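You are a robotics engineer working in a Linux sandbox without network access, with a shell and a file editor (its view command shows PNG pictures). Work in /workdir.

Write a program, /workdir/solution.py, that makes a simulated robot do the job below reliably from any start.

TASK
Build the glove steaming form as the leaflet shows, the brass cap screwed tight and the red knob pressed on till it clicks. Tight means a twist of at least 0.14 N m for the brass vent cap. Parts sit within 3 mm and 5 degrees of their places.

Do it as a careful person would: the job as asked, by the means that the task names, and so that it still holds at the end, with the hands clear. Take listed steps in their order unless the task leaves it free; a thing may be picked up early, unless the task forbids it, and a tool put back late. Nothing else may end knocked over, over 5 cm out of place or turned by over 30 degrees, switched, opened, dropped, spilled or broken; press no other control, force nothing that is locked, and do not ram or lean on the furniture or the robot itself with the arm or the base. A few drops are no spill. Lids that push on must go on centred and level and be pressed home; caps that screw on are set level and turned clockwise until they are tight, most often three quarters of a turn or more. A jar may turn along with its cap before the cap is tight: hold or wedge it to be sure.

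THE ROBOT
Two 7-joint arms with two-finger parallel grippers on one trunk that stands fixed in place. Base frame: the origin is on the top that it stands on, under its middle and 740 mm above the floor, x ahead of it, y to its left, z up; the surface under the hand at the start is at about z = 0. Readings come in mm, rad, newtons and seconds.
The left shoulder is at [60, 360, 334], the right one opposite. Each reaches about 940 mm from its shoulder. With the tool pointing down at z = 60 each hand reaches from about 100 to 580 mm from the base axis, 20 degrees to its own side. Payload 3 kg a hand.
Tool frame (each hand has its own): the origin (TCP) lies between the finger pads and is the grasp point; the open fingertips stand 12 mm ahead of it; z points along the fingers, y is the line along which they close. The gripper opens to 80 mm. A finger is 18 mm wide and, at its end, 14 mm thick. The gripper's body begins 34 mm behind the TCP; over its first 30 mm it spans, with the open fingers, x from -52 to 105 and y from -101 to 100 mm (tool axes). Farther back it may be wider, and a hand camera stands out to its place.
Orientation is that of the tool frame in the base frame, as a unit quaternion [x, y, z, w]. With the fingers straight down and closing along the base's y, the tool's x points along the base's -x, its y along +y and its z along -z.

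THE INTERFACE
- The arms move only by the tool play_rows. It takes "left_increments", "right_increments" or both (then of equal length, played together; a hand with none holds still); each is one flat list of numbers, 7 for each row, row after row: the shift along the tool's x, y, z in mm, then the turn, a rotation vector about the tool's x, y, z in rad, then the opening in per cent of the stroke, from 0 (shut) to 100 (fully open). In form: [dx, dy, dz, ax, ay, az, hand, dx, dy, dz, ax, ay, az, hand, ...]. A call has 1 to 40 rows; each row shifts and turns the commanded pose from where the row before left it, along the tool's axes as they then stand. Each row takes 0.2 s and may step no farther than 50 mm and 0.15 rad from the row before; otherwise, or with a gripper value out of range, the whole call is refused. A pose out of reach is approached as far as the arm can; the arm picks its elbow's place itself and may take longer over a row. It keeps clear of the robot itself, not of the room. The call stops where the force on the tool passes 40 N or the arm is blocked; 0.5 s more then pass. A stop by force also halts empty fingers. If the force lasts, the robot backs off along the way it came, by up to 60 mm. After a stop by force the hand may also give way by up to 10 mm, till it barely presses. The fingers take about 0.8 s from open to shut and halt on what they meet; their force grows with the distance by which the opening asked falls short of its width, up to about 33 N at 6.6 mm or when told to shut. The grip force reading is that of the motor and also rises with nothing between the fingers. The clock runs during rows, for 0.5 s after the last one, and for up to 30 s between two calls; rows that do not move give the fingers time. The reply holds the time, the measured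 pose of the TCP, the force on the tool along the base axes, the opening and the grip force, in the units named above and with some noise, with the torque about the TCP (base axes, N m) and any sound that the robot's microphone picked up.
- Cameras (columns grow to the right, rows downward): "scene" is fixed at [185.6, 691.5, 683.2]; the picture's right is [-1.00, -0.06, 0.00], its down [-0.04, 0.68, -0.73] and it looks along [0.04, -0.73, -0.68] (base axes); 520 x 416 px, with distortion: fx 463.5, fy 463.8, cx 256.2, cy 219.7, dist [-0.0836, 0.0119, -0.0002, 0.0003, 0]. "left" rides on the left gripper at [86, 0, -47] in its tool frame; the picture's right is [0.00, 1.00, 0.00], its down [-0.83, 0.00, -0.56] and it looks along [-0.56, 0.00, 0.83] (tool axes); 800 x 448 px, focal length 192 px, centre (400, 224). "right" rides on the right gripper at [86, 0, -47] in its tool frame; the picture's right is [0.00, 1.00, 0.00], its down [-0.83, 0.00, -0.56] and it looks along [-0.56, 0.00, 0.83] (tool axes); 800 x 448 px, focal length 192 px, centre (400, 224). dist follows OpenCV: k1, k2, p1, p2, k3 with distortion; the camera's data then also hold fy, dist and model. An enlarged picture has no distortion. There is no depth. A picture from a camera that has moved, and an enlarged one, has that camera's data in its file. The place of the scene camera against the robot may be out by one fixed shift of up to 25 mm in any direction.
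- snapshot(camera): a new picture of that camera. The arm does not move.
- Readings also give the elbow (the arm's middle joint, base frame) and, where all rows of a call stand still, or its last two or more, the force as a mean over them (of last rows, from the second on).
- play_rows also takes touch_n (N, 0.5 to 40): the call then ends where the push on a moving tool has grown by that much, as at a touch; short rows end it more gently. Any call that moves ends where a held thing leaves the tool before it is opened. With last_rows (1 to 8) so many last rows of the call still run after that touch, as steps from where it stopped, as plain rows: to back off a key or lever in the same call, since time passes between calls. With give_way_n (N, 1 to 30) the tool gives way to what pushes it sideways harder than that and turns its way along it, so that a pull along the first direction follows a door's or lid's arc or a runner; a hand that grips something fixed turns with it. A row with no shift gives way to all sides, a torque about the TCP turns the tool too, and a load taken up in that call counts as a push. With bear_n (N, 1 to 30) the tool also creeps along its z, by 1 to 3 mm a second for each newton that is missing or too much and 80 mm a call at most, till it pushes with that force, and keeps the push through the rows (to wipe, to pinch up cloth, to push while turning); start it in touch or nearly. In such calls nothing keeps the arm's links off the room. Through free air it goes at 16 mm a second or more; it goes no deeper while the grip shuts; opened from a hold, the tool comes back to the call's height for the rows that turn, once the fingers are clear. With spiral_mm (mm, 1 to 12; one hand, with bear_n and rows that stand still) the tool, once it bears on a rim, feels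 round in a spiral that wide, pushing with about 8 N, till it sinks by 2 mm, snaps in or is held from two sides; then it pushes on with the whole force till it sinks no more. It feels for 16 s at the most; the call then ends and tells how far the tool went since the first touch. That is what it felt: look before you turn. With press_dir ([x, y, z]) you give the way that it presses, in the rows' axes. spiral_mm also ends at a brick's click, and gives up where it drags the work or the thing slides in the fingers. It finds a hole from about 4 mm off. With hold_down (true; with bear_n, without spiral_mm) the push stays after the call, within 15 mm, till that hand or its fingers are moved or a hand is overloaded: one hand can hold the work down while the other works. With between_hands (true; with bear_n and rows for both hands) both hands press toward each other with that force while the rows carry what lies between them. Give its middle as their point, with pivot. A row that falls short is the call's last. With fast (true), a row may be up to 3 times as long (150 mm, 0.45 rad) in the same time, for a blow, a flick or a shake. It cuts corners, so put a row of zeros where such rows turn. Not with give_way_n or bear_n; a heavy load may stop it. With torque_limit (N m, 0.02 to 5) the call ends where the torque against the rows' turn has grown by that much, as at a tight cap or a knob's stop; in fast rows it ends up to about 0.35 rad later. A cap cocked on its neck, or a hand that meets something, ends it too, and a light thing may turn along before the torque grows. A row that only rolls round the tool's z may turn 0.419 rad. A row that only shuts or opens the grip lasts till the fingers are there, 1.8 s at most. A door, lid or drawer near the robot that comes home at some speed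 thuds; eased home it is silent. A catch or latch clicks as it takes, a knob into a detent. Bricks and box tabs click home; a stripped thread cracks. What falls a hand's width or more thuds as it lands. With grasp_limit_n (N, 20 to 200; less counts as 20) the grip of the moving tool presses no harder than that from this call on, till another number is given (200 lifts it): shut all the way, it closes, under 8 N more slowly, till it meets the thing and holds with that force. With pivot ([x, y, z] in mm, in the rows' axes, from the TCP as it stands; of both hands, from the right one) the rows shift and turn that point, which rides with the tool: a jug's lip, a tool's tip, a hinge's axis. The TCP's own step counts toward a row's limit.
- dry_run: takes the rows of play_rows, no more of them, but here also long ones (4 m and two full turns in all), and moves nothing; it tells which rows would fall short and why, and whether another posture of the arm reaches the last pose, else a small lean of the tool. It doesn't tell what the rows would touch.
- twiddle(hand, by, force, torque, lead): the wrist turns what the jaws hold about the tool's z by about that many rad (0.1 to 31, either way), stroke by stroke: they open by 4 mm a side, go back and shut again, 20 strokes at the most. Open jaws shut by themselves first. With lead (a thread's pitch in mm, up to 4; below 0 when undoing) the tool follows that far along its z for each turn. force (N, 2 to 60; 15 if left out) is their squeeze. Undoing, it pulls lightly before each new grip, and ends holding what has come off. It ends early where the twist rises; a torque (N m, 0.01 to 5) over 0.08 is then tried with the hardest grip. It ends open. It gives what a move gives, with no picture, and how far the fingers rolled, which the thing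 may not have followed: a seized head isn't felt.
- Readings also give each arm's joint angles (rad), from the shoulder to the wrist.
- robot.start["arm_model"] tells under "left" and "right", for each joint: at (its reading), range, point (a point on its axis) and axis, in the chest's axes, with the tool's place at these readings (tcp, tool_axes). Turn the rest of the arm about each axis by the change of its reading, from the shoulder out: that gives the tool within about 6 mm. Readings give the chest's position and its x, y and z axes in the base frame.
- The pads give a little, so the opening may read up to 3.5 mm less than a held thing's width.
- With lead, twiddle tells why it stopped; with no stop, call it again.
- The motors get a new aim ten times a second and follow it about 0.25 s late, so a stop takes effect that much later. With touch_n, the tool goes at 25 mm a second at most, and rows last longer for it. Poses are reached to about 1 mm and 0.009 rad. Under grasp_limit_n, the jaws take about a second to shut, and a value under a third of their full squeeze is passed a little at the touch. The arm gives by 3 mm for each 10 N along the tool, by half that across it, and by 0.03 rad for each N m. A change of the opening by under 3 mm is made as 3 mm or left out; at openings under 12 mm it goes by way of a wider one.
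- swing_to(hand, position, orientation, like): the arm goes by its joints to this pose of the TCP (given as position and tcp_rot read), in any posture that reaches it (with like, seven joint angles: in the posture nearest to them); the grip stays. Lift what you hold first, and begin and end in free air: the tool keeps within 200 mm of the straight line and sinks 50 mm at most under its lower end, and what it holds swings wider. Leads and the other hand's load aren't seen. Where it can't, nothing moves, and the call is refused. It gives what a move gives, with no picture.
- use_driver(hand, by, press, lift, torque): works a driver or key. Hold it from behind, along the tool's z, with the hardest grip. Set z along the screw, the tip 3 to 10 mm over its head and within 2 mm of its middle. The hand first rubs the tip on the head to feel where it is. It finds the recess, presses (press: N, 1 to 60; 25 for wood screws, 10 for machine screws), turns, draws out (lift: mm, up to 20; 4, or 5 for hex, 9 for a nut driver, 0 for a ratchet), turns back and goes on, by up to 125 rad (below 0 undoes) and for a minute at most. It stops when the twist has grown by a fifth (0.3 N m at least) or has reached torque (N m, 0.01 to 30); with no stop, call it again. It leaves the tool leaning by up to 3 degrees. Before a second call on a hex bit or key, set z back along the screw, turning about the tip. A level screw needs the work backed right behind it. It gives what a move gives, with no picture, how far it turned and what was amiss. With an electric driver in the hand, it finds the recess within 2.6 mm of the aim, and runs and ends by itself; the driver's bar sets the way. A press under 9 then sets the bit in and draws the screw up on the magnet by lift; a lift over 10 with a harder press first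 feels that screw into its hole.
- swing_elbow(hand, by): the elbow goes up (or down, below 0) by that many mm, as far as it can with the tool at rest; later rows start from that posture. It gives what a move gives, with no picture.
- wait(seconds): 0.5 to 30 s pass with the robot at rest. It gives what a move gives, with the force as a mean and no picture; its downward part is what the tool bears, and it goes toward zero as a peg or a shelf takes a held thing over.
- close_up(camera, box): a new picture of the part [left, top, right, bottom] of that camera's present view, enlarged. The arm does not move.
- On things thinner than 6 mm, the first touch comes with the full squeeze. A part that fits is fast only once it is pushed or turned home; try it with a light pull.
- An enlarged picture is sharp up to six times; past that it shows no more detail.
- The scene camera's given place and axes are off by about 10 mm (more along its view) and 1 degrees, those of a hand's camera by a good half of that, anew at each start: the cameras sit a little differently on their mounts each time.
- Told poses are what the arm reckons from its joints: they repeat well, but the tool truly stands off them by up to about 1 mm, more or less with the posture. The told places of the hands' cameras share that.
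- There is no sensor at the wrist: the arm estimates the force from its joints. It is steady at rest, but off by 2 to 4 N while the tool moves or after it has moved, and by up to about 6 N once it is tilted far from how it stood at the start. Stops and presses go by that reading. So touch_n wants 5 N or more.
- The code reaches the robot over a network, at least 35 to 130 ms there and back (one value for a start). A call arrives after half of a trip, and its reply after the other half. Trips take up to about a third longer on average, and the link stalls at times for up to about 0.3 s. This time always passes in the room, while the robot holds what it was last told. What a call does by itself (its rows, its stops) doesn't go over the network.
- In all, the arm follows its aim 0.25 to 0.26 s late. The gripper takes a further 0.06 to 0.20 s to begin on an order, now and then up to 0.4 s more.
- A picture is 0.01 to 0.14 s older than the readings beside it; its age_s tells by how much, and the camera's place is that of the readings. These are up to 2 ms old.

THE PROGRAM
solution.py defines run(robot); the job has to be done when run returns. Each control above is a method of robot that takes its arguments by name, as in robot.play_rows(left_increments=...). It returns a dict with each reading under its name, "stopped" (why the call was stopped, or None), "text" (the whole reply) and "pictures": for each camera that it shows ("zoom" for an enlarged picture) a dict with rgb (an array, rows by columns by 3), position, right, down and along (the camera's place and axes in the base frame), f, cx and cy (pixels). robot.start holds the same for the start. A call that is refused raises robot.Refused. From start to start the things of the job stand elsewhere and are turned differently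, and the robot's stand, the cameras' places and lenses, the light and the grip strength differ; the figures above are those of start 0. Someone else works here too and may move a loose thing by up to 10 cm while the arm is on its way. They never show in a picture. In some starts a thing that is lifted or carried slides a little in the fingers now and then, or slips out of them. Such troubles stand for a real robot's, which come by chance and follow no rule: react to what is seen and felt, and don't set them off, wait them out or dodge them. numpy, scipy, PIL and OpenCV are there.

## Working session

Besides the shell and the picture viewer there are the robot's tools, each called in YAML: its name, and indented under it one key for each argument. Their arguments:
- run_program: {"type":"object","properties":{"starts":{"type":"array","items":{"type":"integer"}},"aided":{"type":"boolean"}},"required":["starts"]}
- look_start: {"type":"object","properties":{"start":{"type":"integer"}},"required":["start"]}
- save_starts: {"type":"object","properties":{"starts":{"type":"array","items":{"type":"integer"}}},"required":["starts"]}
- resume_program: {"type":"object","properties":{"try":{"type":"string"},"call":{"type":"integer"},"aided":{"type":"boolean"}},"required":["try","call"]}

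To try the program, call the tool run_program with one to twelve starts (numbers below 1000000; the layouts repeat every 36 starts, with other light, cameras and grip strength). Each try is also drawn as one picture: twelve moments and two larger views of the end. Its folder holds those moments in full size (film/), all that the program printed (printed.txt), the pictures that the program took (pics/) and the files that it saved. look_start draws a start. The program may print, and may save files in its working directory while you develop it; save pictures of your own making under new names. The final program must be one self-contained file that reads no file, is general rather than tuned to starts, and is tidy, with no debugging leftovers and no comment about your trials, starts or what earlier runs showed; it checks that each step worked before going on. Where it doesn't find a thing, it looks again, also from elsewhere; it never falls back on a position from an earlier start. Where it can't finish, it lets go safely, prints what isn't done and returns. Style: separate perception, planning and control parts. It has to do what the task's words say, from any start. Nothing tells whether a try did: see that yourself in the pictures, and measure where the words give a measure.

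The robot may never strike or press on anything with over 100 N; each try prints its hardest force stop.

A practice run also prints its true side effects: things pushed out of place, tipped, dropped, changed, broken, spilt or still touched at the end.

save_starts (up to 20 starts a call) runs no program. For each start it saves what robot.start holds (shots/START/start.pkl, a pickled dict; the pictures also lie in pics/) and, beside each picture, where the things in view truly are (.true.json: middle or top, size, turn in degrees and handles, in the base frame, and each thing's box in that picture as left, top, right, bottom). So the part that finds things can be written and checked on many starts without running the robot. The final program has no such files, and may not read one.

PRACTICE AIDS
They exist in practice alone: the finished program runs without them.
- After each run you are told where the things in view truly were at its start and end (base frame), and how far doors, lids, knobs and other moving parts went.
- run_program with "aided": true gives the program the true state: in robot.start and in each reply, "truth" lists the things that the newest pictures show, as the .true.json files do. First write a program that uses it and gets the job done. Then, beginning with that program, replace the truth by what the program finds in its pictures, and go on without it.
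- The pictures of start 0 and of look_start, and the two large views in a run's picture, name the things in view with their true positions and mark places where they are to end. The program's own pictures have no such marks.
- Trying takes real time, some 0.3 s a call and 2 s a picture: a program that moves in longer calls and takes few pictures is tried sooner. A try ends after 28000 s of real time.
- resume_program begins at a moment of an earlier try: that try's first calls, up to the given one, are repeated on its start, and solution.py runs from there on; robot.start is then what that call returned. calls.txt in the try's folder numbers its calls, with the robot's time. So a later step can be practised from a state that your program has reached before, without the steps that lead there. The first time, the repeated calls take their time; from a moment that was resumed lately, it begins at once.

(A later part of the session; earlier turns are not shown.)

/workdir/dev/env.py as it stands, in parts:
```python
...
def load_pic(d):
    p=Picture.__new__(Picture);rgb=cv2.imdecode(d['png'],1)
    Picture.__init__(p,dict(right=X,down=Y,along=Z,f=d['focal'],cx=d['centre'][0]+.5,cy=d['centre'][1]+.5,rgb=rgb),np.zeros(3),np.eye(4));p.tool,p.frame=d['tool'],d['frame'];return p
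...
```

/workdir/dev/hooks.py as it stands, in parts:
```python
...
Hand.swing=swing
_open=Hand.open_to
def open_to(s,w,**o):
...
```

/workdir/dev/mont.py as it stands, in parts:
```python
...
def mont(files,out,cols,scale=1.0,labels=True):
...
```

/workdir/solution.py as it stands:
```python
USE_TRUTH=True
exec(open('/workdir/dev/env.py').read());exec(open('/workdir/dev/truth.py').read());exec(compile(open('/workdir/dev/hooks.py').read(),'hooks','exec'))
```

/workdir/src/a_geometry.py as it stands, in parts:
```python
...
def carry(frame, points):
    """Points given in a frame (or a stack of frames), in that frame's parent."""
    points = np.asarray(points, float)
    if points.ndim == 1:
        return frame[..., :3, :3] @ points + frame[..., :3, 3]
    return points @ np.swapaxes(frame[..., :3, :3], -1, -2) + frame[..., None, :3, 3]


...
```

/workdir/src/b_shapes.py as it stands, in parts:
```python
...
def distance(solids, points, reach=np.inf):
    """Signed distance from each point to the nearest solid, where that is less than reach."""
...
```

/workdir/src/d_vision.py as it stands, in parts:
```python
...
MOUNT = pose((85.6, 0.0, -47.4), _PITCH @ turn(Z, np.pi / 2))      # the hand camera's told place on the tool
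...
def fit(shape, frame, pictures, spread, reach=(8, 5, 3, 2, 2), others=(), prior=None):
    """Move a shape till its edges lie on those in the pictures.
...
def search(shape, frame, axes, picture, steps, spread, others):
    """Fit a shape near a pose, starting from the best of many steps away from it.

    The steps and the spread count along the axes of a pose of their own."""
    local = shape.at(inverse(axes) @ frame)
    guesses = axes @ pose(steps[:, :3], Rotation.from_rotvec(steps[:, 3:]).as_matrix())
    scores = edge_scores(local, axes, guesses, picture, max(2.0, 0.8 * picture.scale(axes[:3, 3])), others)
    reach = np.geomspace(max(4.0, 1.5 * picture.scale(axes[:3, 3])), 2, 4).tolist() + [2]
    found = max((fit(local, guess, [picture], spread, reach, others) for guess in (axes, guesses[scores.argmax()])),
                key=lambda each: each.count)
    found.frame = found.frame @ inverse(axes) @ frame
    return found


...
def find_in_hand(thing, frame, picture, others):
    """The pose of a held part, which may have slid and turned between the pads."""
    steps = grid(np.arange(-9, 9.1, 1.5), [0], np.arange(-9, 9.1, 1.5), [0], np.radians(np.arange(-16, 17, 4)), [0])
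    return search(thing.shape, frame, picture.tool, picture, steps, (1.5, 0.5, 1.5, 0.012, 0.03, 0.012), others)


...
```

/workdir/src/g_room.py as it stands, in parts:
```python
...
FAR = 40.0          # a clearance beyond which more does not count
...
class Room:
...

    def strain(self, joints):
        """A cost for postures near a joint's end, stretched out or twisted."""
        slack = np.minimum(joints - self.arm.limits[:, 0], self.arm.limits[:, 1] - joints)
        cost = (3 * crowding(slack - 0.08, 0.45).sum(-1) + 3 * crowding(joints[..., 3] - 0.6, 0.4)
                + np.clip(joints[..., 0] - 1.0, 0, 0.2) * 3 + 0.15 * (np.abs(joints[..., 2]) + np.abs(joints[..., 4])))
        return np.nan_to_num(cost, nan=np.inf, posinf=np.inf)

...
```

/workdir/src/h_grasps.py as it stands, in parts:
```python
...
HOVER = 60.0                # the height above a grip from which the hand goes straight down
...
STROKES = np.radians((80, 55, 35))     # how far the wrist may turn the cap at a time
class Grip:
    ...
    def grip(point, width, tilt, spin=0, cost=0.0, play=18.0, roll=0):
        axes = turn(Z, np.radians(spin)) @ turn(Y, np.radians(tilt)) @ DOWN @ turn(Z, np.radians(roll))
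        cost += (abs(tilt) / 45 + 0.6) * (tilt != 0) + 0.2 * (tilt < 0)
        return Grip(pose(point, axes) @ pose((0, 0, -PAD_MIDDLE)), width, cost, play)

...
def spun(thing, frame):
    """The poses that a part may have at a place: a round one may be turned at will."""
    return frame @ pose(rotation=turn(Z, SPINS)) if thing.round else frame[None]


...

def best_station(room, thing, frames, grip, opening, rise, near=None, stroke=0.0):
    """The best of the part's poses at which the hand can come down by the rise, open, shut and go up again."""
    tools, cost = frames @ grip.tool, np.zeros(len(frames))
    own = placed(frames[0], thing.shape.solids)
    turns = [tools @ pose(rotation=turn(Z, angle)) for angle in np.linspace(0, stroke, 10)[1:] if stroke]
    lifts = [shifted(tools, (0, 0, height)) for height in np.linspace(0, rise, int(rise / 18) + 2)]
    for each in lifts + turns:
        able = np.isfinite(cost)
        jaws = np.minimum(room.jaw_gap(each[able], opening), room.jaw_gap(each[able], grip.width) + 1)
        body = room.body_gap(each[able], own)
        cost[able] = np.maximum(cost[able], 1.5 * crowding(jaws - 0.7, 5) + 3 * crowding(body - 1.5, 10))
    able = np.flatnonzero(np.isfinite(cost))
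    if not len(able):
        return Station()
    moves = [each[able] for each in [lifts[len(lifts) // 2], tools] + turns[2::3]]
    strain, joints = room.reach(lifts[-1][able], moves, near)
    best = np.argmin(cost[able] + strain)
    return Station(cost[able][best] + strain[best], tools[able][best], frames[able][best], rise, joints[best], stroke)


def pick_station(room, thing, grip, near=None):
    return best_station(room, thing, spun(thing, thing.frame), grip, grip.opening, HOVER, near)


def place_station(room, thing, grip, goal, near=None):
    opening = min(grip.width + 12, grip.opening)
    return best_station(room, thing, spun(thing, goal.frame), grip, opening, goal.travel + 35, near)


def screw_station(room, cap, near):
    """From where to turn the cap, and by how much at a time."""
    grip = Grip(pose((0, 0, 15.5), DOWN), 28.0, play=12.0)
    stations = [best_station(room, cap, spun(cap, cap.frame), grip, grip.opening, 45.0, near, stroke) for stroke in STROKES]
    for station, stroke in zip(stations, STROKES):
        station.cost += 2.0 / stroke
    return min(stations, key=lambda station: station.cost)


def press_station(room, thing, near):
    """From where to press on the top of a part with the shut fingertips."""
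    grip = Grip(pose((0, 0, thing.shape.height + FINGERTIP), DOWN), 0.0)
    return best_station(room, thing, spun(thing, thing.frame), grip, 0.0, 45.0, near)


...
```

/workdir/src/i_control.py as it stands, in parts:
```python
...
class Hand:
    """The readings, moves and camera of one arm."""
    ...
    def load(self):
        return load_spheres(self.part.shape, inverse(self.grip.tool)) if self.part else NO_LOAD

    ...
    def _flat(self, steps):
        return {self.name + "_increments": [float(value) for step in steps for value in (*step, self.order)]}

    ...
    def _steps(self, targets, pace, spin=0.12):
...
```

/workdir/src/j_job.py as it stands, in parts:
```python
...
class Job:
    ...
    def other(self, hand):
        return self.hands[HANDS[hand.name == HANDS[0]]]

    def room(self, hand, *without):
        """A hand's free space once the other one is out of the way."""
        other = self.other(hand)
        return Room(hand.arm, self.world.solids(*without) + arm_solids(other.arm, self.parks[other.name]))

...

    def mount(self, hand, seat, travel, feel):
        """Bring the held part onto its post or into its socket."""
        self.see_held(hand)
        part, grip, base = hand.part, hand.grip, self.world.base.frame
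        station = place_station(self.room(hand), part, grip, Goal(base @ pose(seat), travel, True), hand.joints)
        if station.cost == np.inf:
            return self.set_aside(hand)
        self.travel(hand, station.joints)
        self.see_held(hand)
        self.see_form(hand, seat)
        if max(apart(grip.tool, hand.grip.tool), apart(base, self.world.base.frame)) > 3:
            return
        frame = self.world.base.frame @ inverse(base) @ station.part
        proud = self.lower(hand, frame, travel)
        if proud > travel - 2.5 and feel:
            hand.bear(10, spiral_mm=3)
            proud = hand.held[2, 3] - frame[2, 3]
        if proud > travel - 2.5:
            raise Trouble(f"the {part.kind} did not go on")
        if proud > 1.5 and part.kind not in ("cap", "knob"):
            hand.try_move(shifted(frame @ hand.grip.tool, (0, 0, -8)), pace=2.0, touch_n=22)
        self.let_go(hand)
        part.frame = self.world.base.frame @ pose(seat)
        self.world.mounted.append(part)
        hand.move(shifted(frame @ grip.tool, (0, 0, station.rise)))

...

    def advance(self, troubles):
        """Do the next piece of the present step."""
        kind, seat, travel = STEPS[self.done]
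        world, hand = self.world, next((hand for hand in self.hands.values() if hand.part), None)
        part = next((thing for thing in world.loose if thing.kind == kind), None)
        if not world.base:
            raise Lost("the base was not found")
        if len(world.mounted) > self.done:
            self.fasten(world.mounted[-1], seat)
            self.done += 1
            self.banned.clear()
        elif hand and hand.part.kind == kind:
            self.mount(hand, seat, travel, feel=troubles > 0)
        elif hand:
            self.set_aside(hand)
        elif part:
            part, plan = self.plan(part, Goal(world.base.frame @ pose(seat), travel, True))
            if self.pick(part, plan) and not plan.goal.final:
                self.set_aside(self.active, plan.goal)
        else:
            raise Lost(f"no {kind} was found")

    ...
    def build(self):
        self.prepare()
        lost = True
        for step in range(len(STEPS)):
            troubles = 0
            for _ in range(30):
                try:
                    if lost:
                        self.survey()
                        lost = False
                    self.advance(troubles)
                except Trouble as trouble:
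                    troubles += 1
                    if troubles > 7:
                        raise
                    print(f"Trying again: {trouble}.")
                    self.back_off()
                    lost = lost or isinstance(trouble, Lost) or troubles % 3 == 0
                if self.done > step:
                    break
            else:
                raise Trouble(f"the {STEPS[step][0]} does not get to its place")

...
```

View /workdir/dev/m.png

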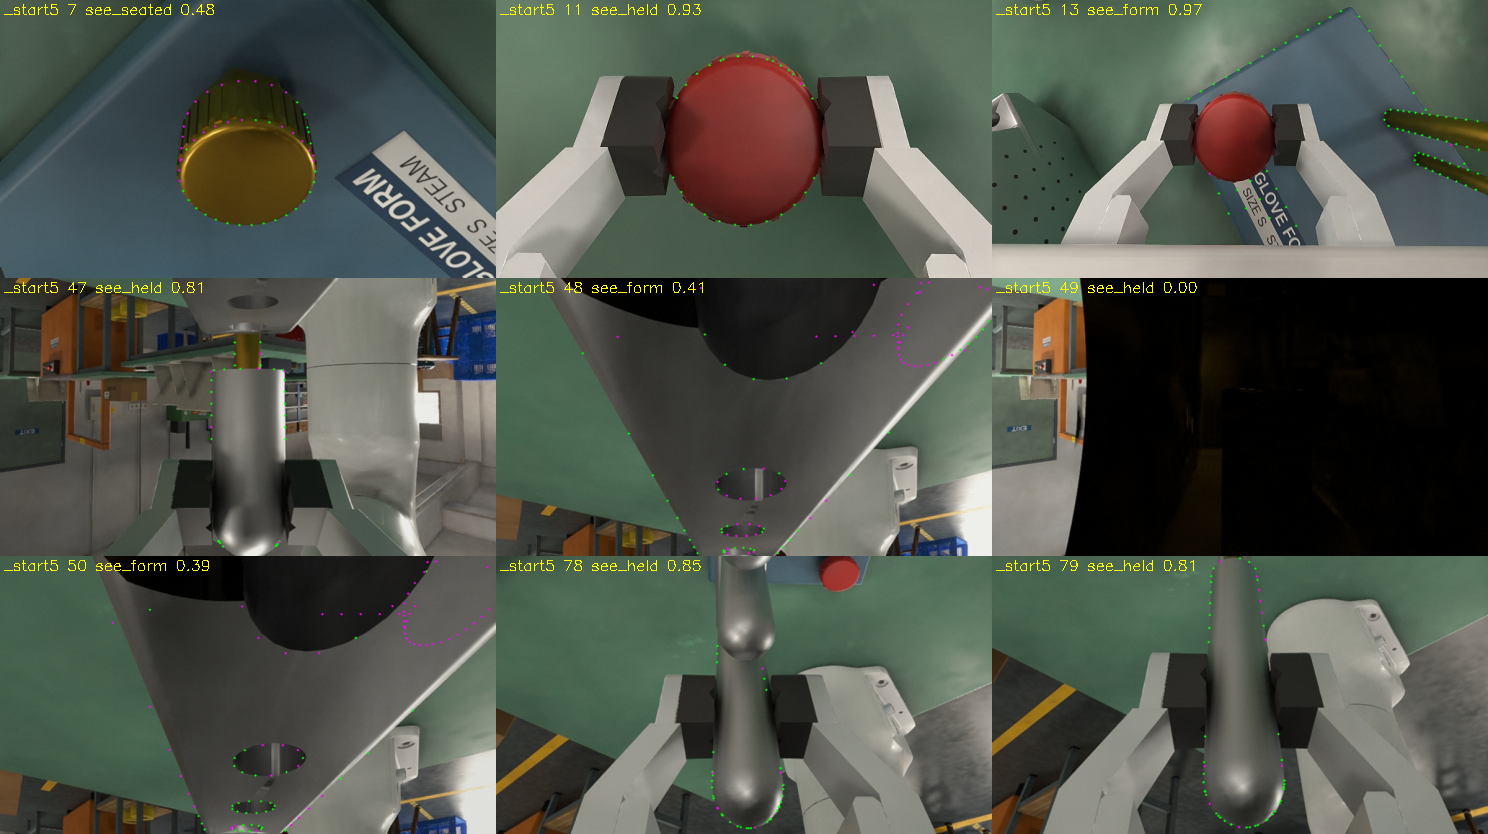

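```bash
cd /workdir; python - <<'EOF'
s=open('/workdir/src/h_grasps.py').read()
s=s.replace('''def best_station(room, thing, frames, grip, opening, rise, near=None, stroke=0.0):
    """The best of the part's poses at which the hand can come down by the rise, open, shut and go up again."""
    tools, cost = frames @ grip.tool, np.zeros(len(frames))''','''def best_station(room, thing, frames, grip, opening, rise, sight, near=None, stroke=0.0):
    """The best of the part's poses at which the hand can come down by the rise, open, shut and go up again.

    sight gives a height above the station, and a point that the camera should see from there."""
    tools, cost = frames @ grip.tool, np.zeros(len(frames))''')
s=s.replace('''    moves = [each[able] for each in''','''    cost[able] += room.blindness(carry(tools[able], MOUNT[:3, 3]) + (0, 0, sight[0]), sight[1])
    moves = [each[able] for each in''')
s=s.replace("grip, grip.opening, HOVER, near)","grip, grip.opening, HOVER, (HOVER, thing.middle), near)")
s=s.replace("    return best_station(room, thing, spun(thing, goal.frame), grip, opening, goal.travel + 35, near)",
"    sight = (goal.travel + 4, goal.frame[:3, 3] + (0, 0, goal.travel + 6))\n    return best_station(room, thing, spun(thing, goal.frame), grip, opening, goal.travel + 35, sight, near)")
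s=s.replace("grip, grip.opening, 45.0, near, stroke) for stroke in STROKES]","grip, grip.opening, 45.0, (45.0, cap.middle), near, stroke)\n                for stroke in STROKES]")
s=s.replace("grip, 0.0, 45.0, near)","grip, 0.0, 45.0, (45.0, thing.middle), near)")
open('/workdir/src/h_grasps.py','w').write(s)
s=open('/workdir/src/g_room.py').read()
s=s.replace('''    def strain(self, joints):''','''    def blindness(self, eyes, point):
        """A cost for camera places that are too close to something, or from which a point is hidden."""
        rays = point + (eyes[:, None] - point) * np.linspace(0.1, 1, 16)[:, None]
        gaps = distance(self.solids, rays, FAR)
        return 2.0 * (gaps.min(1) < 1) + 6 * np.clip(1 - gaps[:, -1] / FAR, 0, 1) ** 2

    def strain(self, joints):''')
open('/workdir/src/g_room.py','w').write(s)
s=open('/workdir/src/d_vision.py').read()
s=s.replace('''    found = max((fit(local, guess, [picture], spread, reach, others) for guess in (axes, guesses[scores.argmax()])),
                key=lambda each: each.count)
''','''    found, other = (fit(local, guess, [picture], spread, reach, others) for guess in (axes, guesses[scores.argmax()]))
    if other.count > 1.15 * found.count + 2 and other.share > found.share:
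        found = other
''')
s=s.replace("(1.5, 0.5, 1.5, 0.012, 0.03, 0.012)","(1.0, 0.5, 1.0, 0.008, 0.015, 0.008)")
open('/workdir/src/d_vision.py','w').write(s)
s=open('/workdir/src/j_job.py').read()
s=s.replace("if proud > travel - 2.5 and feel:","if proud > travel - 2.5:").replace("def mount(self, hand, seat, travel, feel):","def mount(self, hand, seat, travel):").replace(", feel=troubles > 0)",")").replace("def advance(self, troubles):","def advance(self):").replace("self.advance(troubles)","self.advance()")
open('/workdir/src/j_job.py','w').write(s)
s=open('/workdir/dev/hooks.py').read()
s=s.replace("_open=Hand.open_to","""_can=Hand.can_reach
def can_reach(s,*T):
    ok=_can(s,*T)
    if not ok: print('    noreach',T[-1][:3,3],T[-1][:3,0],s.joints,s.robot.dry_run(**s._flat(s._steps(T,20.)))['text'][:200])
    return ok
Hand.can_reach=can_reach
_open=Hand.open_to""")
open('/workdir/dev/hooks.py','w').write(s)
EOF
cat > dev/sv.py <<'EOF'
def load_survey(run,n=1):
    o=pickle.load(open(f'/workdir/runs/{run}/survey{n}.pkl','rb'));o['pics']=[(load_pic(d),s) for d,s in o['pics']];return o
EOF
python - <<'EOF'
exec(open('/workdir/dev/env.py').read());exec(open('/workdir/dev/sv.py').read())
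o=load_survey('023_start5');mont([cv2.resize(p.rgb[...,::-1].astype(np.uint8),None,fx=.5,fy=.5,interpolation=cv2.INTER_AREA) for p,_ in o['pics']],'dev/m.png',2)
EOF
```

```text
(no output)
```

View /workdir/dev/m.png

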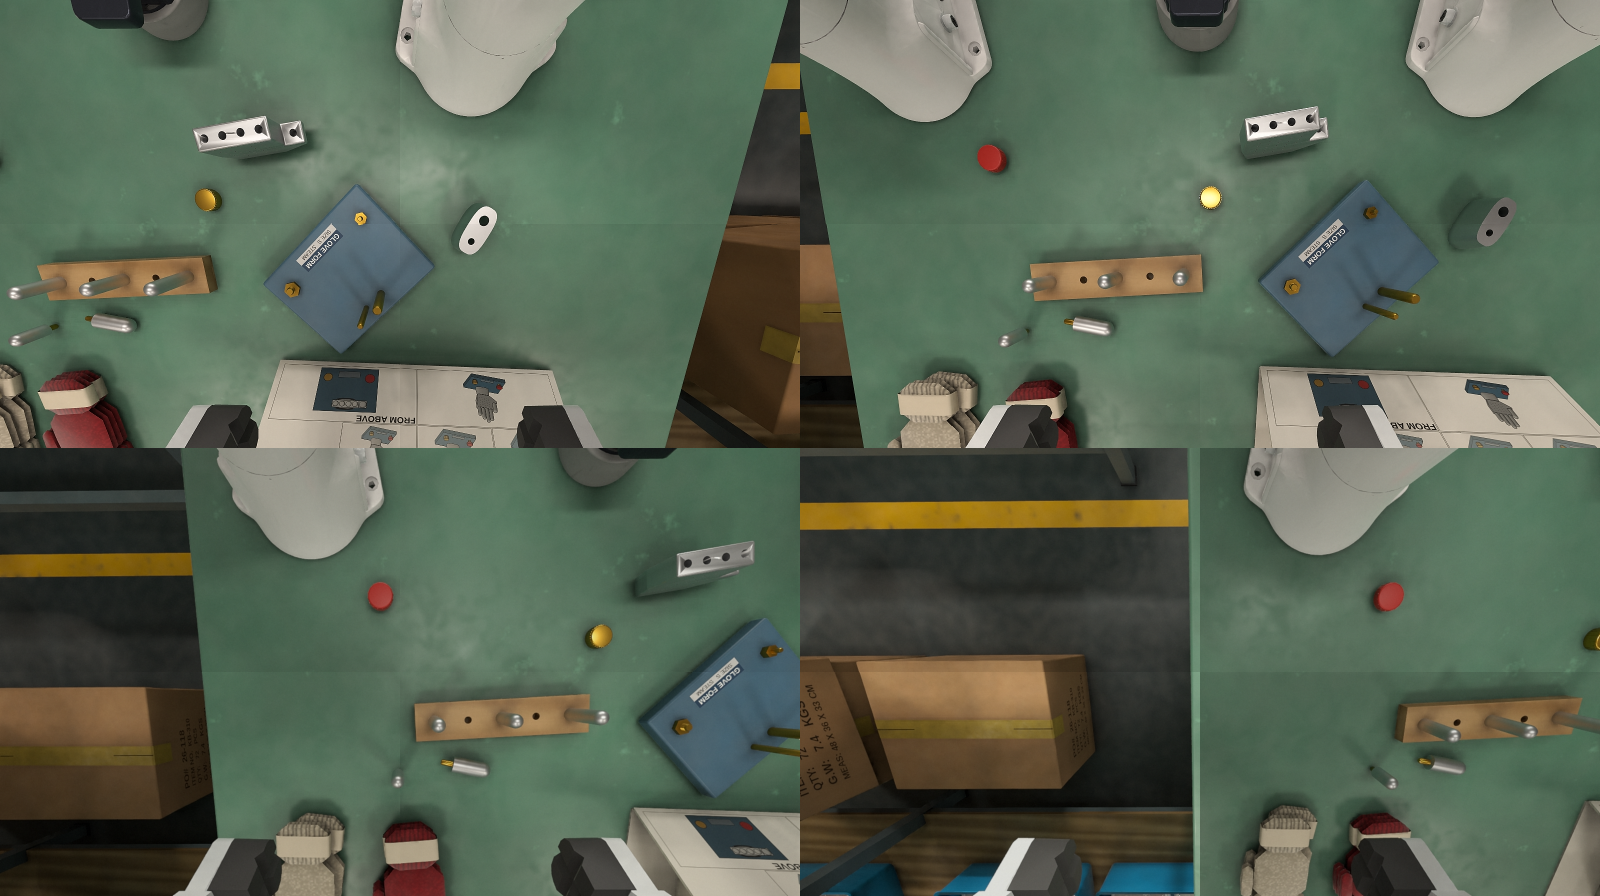

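```bash
cd /workdir; ls; wc -l src/*.py
```

```text
dev
pics
runs
shots
solution.py
src
start0
   84 src/a_geometry.py
  119 src/b_shapes.py
  152 src/c_parts.py
  195 src/d_vision.py
   35 src/e_world.py
  108 src/f_kinematics.py
  181 src/g_room.py
  198 src/h_grasps.py
  152 src/i_control.py
  388 src/j_job.py
 1612 total
```

```bash
cd /workdir; cat src/a_geometry.py src/b_shapes.py src/c_parts.py
```

```text
import cv2
import numpy as np
from scipy.sparse.csgraph import dijkstra
from scipy.spatial.transform import Rotation

# =============================================================================
# Geometry (mm and rad; a pose is a 4 x 4 matrix)
# =============================================================================

X, Y, Z = np.eye(3)
DOWN = np.diag([-1.0, 1.0, -1.0])       # fingers down, camera looking along the base's x
HANDS = ("left", "right")


def unit(v):
    v = np.asarray(v, float)
    return v / np.maximum(np.linalg.norm(v, axis=-1, keepdims=True), 1e-12)


def turn(axis, angle):
    """Rotation matrices about one axis, for one angle or an array of them."""
    k = np.cross(np.eye(3), axis)
    angle = np.asarray(angle, float)[..., None, None]
    return np.eye(3) + np.sin(angle) * k + (1 - np.cos(angle)) * (k @ k)


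def pose(place=(0, 0, 0), rotation=np.eye(3)):
    place, rotation = np.asarray(place, float), np.asarray(rotation, float)
    out = np.zeros(np.broadcast_shapes(place.shape[:-1], rotation.shape[:-2]) + (4, 4))
    out[..., :3, :3], out[..., :3, 3], out[..., 3, 3] = rotation, place, 1.0
    return out


def inverse(frame):
    back = np.swapaxes(frame[..., :3, :3], -1, -2)
    return pose(-(back @ frame[..., :3, 3:])[..., 0], back)


def carry(frame, points):
    """Points given in a frame (or a stack of frames), in that frame's parent."""
    points = np.asarray(points, float)
    if points.ndim == 1:
        return frame[..., :3, :3] @ points + frame[..., :3, 3]
    return points @ np.swapaxes(frame[..., :3, :3], -1, -2) + frame[..., None, :3, 3]


def shifted(frame, by):
    out = np.array(frame)
    out[..., :3, 3] += by
    return out


def nudge(step):
    """The pose for a shift and a rotation vector."""
    return pose(step[:3], Rotation.from_rotvec(step[3:]).as_matrix())


def difference(frame, other):
    """Shift and rotation vector from one pose to another, in the first one's axes."""
    rel = inverse(frame) @ other
    return np.r_[rel[:3, 3], Rotation.from_matrix(rel[:3, :3]).as_rotvec()]


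def between(first, last, shares):
    step = difference(first, last)
    return np.array([first @ nudge(step * share) for share in shares])


def angle_between(a, b):
    return np.arccos(np.clip(np.sum(unit(a) * unit(b), -1), -1, 1))


def wrap(angle):
    return (angle + np.pi) % (2 * np.pi) - np.pi


def heading(frame):
    return np.arctan2(frame[..., 1, 0], frame[..., 0, 0])


def grid(*axes):
    """Every combination of the values, one row for each."""
    return np.stack(np.meshgrid(*axes, indexing="ij"), -1).reshape(-1, len(axes)).astype(float)


# =============================================================================
# Shapes: solids (for clearance and hiding) and edges (for seeing)
# =============================================================================


def solid(centre, size, corner=0.0, edge=0.0, rotation=np.eye(3)):
    """A box whose upright corners and whose top and bottom edges may be rounded."""
    return [(pose(centre, rotation), np.array(size) / 2, corner, edge)]


def rod(x, y, low, high, diameter, edge=0.0):
    return solid((x, y, (low + high) / 2), (diameter, diameter, high - low), diameter / 2, edge)


def placed(frame, solids):
    return [(frame @ f, *rest) for f, *rest in solids]


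def distance(solids, points, reach=np.inf):
    """Signed distance from each point to the nearest solid, where that is less than reach."""
    flat = points.reshape(-1, 3)
    out = np.full(len(flat), reach, float)
    if not len(flat):
        return out.reshape(points.shape[:-1])
    columns = np.ascontiguousarray(flat.T)
    low, high = columns.min(1), columns.max(1)
    for frame, half, corner, edge in solids:
        centre, extent = frame[:3, 3], np.abs(frame[:3, :3]) @ half + reach
        if np.any(centre - extent > high) or np.any(centre + extent < low):
            continue
        near = np.flatnonzero(np.abs(columns[2] - centre[2]) < extent[2])
        for axis in (1, 0):
            near = near[np.abs(columns[axis, near] - centre[axis]) < extent[axis]]
        local = np.abs((flat[near] - centre) @ frame[:3, :3]) - half
        level = _outside(local[:, 0] + corner, local[:, 1] + corner) - corner
        out[near] = np.minimum(out[near], _outside(level + edge, local[:, 2] + edge) - edge)
    return out.reshape(points.shape[:-1])


def _outside(a, b):
    return np.hypot(np.maximum(a, 0), np.maximum(b, 0)) + np.minimum(np.maximum(a, b), 0)


# An edge is a set of rows: point, tangent and the radius by which the edge is rounded.

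def line(start, end, count, radius=0.0):
    start, end = np.array(start, float), np.array(end, float)
    shares = (np.arange(count)[:, None] + 0.5) / count
    return np.c_[start + (end - start) * shares, np.tile(np.r_[unit(end - start), radius], (count, 1))]


def loop(corners, count, radius=0.0):
    return np.vstack([line(a, b, count, radius) for a, b in zip(corners, np.roll(corners, -1, 0))])


def rectangle(x0, x1, y0, y1, z, count, radius=0.0):
    return loop([(x0, y0, z), (x1, y0, z), (x1, y1, z), (x0, y1, z)], count, radius)


def oval(x, y, z, length, width, count, radius=0.0, power=2.0):
    angles = (np.arange(count) + 0.5) * 2 * np.pi / count

    def at(a):
        span = (np.abs(np.cos(a)) ** power + np.abs(np.sin(a)) ** power) ** (-1 / power)
        return np.c_[x + span * np.cos(a) * length / 2, y + span * np.sin(a) * width / 2, np.full(count, z)]

    return np.c_[at(angles), unit(at(angles + 0.01) - at(angles - 0.01)), np.full(count, radius)]


def ring(x, y, z, diameter, count, radius=0.0):
    return oval(x, y, z, diameter - 2 * radius, diameter - 2 * radius, count, radius)


def ball(centre, diameter, count):
    k = np.arange(count) + 0.5
    height, angle = k / count, k * 2.39996
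    level = np.sqrt(1 - height ** 2)
    return np.c_[np.tile(centre, (count, 1)), level * np.cos(angle), level * np.sin(angle), height,
                 np.full(count, diameter / 2)]


class Shape:
    """The solids and edges of a thing, in its own frame."""

    def __init__(self, solids, edges):
        self.solids, self.edges = solids, np.vstack(edges)

    @property
    def height(self):
        return max(frame[2, 3] + half[2] for frame, half, _, _ in self.solids)

    def at(self, frame):
        edges = np.c_[carry(frame, self.edges[:, :3]), self.edges[:, 3:6] @ frame[:3, :3].T, self.edges[:, 6]]
        return Shape(placed(frame, self.solids), [edges])

    def __add__(self, other):
        return Shape(self.solids + other.solids, [self.edges, other.edges])

    def rims(self, eye):
        """Each edge as the eye sees it: two sides of a rounded one."""
        rounded = np.flatnonzero(self.edges[:, 6] > 0)
        edges = self.edges[np.r_[:len(self.edges), rounded]]
        sides = np.r_[np.ones(len(self.edges)), -np.ones(len(rounded))][:, None]
        centres, tangents, radii = edges[:, :3], edges[:, 3:6], edges[:, 6:]
        sight = eye - centres
        across = sight - tangents * np.sum(sight * tangents, 1, keepdims=True)
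        lean = np.minimum(radii / np.linalg.norm(across, axis=1, keepdims=True), 0.9)
        normals = sides * unit(np.cross(tangents, sight)) * np.sqrt(1 - lean ** 2) + unit(across) * lean
        return centres + radii * normals, tangents

    def in_sight(self, points, eye, others=()):
        """Which points are hidden neither by the shape itself nor by the other solids."""
        steps = np.r_[0.0, 0.8, 1.6, 3, 5, 8:50:4, 52:130:7]
        rays = points[:, None] + unit(eye - points)[:, None] * steps[:, None]
        inside = steps < np.linalg.norm(eye - points, axis=1, keepdims=True) - 25
        seen = np.all((distance(self.solids, rays, 1.0) > -0.25) | ~inside, 1)
        return seen & np.all((distance(others, rays, 2.0) > 1.0) | ~inside, 1)



# =============================================================================
# The parts, as the leaflet shows them. Each frame lies in the middle of the
# part's underside; the base has its label toward -y and the thick post toward -x.
# =============================================================================

PLATE_TOP, POST_TOP, PEG = 24.0, 97.0, 16.0
POSTS = ((-14.0, 12.0), (15.0, 8.0))        # x and diameter
POST_ROW = 50.0
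STEM, STUD = (-68.0, -40.0), (68.0, -40.0)
STEM_TOP, STUD_TOP = 42.0, 39.0
CUFF_HEIGHT, PALM_HEIGHT, STEP_HEIGHT, RACK_HEIGHT = 45.0, 82.0, 40.0, 22.0
SOCKETS, THUMB_SOCKET = (-30.0, -10.0, 10.0, 30.0), -54.0
RACK_HOLES = (-90.0, -45.0, 0.0, 45.0, 90.0)


def hexagon(x, y, z, width, count):
    angles = np.pi / 2 + np.arange(6) * np.pi / 3
    return loop(np.c_[x + width / 3 ** 0.5 * np.cos(angles), y + width / 3 ** 0.5 * np.sin(angles), np.full(6, z)], count)


def base_shape():
    solids = solid((0, 0, 12), (190, 150, 24), 4, 4)
    edges = [rectangle(-91, 91, -71, 71, 20, 14, 4), rectangle(-91, 91, -71, 71, 4, 6, 4),
             rectangle(-35.2, 35.2, -63.1, -53.1, 24.1, 6), line((-35, -41.1, 24.1), (35, -41.1, 24.1), 6)]
    for x, size in POSTS:
        solids += rod(x, POST_ROW, PLATE_TOP, POST_TOP, size - 0.3, 2.5)
        edges += [line((x, POST_ROW, 27), (x, POST_ROW, 93), 12, size / 2 - 0.15),
                  ring(x, POST_ROW, POST_TOP - 0.3, size - 3, 10), ring(x, POST_ROW, PLATE_TOP, size - 0.3, 8)]
    for (x, y), nut, shoulder, size, end, top in ((STEM, 14, 31.6, 5.8, 5, STEM_TOP), (STUD, 19.3, 29.6, 9.8, 7.7, STUD_TOP)):
        solids += rod(x, y, PLATE_TOP, shoulder, nut) + rod(x, y, PLATE_TOP, top - 0.3, size, 1.5)
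        edges += [hexagon(x, y, shoulder, nut, 3), hexagon(x, y, PLATE_TOP, nut, 2), ring(x, y, top - 0.3, end, 8),
                  line((x, y, shoulder + 1), (x, y, top - 2), 3, size / 2)]
    return Shape(solids, edges)


def cuff_shape():
    solids = solid((0, 0, 22.5), (62, 30, 45), 13) + solid((0, 0, 10), (65, 35, 20), 16)
    edges = [oval(0, 0, CUFF_HEIGHT, 62.1, 30.1, 48, power=3), oval(0, 0, 0, 68, 38, 20, power=3)]
    return Shape(solids, edges + [ring(x, 0, CUFF_HEIGHT, size + 0.4, 16) for x, size in POSTS])


def palm_shape():
    solids = (solid((0, 0, 58), (80.4, 24, 48), 1.2, 1.2) + solid((0, 0, 20), (62, 24, 40), 1.2, 1.2)
              + solid((-48, 0, 35), (35.6, 24, 10), 1.2, 1.2) + solid((-35, 0, 25), (30, 24, 14), 1.2, 1.2))
    edges = [rectangle(-39, 39, -10.8, 10.8, PALM_HEIGHT - 1.2, 10, 1.2), ring(THUMB_SOCKET, 0, STEP_HEIGHT, 8.5, 12),
             rectangle(-64.6, -39, -10.8, 10.8, STEP_HEIGHT - 1.2, 5, 1.2)]
    edges += [ring(x, 0, PALM_HEIGHT, 8.5, 12) for x in SOCKETS]
    for y in (-10.8, 10.8):
        edges += [line((x, y, 44), (x, y, 78), 4, 1.2) for x in (-39, 39)]
        edges += [line((39, y, 34), (29.5, y, 0), 4, 1.2), line((-64.6, y, 30.4), (-30.7, y, 1.2), 4, 1.2)]
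    return Shape(solids, edges)


def digit_shape(size, length):
    solids = rod(0, 0, PEG, length - size / 2, size) + rod(0, 0, length - size, length, size, size / 2) + rod(0, 0, 0, PEG, 8, 1.5)
    return Shape(solids, [line((0, 0, PEG + 1), (0, 0, length - size / 2), 12, size / 2), ball((0, 0, length - size / 2), size, 26),
                          ring(0, 0, PEG, size, 14), line((0, 0, 2), (0, 0, PEG), 4, 3.9), ring(0, 0, 0.3, 6, 6)])


def disc_shape(size, low, high, hub):
    return Shape(rod(0, 0, low, high, size, 1.2) + rod(0, 0, 0, high - 2, hub, 1.2),
                 [ring(0, 0, high - 1.2, size, 32, 1.2), ring(0, 0, low + 0.5, size, 24, 0.5),
                  line((0, 0, low + 2), (0, 0, high - 2), 3, size / 2)])


def rack_shape():
    return Shape(solid((0, 0, 11), (230, 50, RACK_HEIGHT)),
                 [rectangle(-115, 115, -25, 25, z, 14) for z in (0, RACK_HEIGHT)]
                 + [ring(x, 0, RACK_HEIGHT, 9.2, 10) for x in RACK_HOLES[1::2]])


def leaflet_shape():
    solids = []
    for side in (-1, 1):
        solids += solid((0, side * 45, 131), (420, 6, 280), rotation=turn(X, side * np.arctan2(96.5, 265)))
    return Shape(solids, [loop([(-210, -96.5, 0), (210, -96.5, 0), (210, 0, 265), (-210, 0, 265)], 24)])


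def jaw_edges(opening):
    """The clear edges of the gripper's own two fingers, in the tool's frame."""
    edges = np.vstack([
        line((7.47, 1, 10.77), (7.47, 13.5, 10.77), 14), line((8.83, 9.44, -5), (8.83, 9.44, 6), 10),
        line((8.72, 14.38, -5), (8.72, 14.38, 6), 10), line((-8.77, 0.5, -5.51), (-8.77, 7.5, -5.51), 10),
        line((-8, 8.02, -5.96), (8, 8.02, -5.96), 12), line((-8.3, -0.03, -5.5), (-3.8, -0.03, -5.5), 5),
        line((9.01, 16.39, -7.25), (10.19, 23.79, -20.08), 14), line((-9.06, 8.77, -7.32), (-10.05, 15.54, -19.1), 12)])
    edges[:, 1] += opening / 2
    return Shape([], [edges, edges * (1, -1, 1, 1, -1, 1, 1)])


def jaw_solids(opening):
    """What of the gripper can hide things from its camera."""
    solids = solid((0, 0, -70), (42, 204, 72))
    for side in (-1, 1):
        for y, z, size in ((7.2, 3, (17.5, 14.4, 18)), (14, -10, (19, 12, 9)), (19, -18, (21, 13, 9)), (19, -28, (21, 15, 12))):
            solids += solid((0, side * (opening / 2 + y), z), size)
    return solids


SHAPES = {
    "base": base_shape(), "rack": rack_shape(), "cuff": cuff_shape(), "palm": palm_shape(),
    "cap": disc_shape(28, 0, 16, 20), "knob": disc_shape(32, 6, 18, 14), "thumb": digit_shape(22, 70),
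    "short finger": digit_shape(17, 63), "medium finger": digit_shape(17, 80), "long finger": digit_shape(17, 94),
    "leaflet": leaflet_shape(),
}
DIGITS = {"thumb": (22.0, 70.0), "short finger": (17.0, 63.0), "medium finger": (17.0, 80.0), "long finger": (17.0, 94.0)}
PALM_FOOT = PLATE_TOP + CUFF_HEIGHT
FINGER_FOOT = PALM_FOOT + PALM_HEIGHT - PEG

# The leaflet's steps: the kind of part, its place on the base, and how far above that it first meets the work.
STEPS = [
    ("cap", (*STUD, 30.0), STUD_TOP - 30.0),
    ("knob", (*STEM, 32.0), STEM_TOP - 32.0),
    ("cuff", (0.0, POST_ROW, PLATE_TOP), POST_TOP - PLATE_TOP),
    ("palm", (0.0, POST_ROW, PALM_FOOT), POST_TOP - PALM_FOOT),
    ("thumb", (THUMB_SOCKET, POST_ROW, PALM_FOOT + STEP_HEIGHT - PEG), PEG),
    ("short finger", (SOCKETS[3], POST_ROW, FINGER_FOOT), PEG),
    ("medium finger", (SOCKETS[2], POST_ROW, FINGER_FOOT), PEG),
    ("medium finger", (SOCKETS[0], POST_ROW, FINGER_FOOT), PEG),
    ("long finger", (SOCKETS[1], POST_ROW, FINGER_FOOT), PEG),
]


def lying(kind):
    """The pose of a thumb or finger that lies on the table, pointing along x."""
    size, length = DIGITS[kind]
    return pose((-length / 2, 0, size / 2), turn(Y, np.pi / 2))


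class Thing:
    """A thing on the table, or a part on the base."""

    def __init__(self, kind, frame):
        self.kind, self.frame, self.shape = kind, frame, SHAPES[kind]

    @property
    def solids(self):
        return placed(self.frame, self.shape.solids)

    @property
    def middle(self):
        points = self.shape.edges[:, :3]
        return carry(self.frame, (points.min(0) + points.max(0)) / 2)

    @property
    def round(self):
        return self.kind in DIGITS or self.kind in ("cap", "knob")

    @property
    def upright(self):
        return self.frame[2, 2] > 0.95
```

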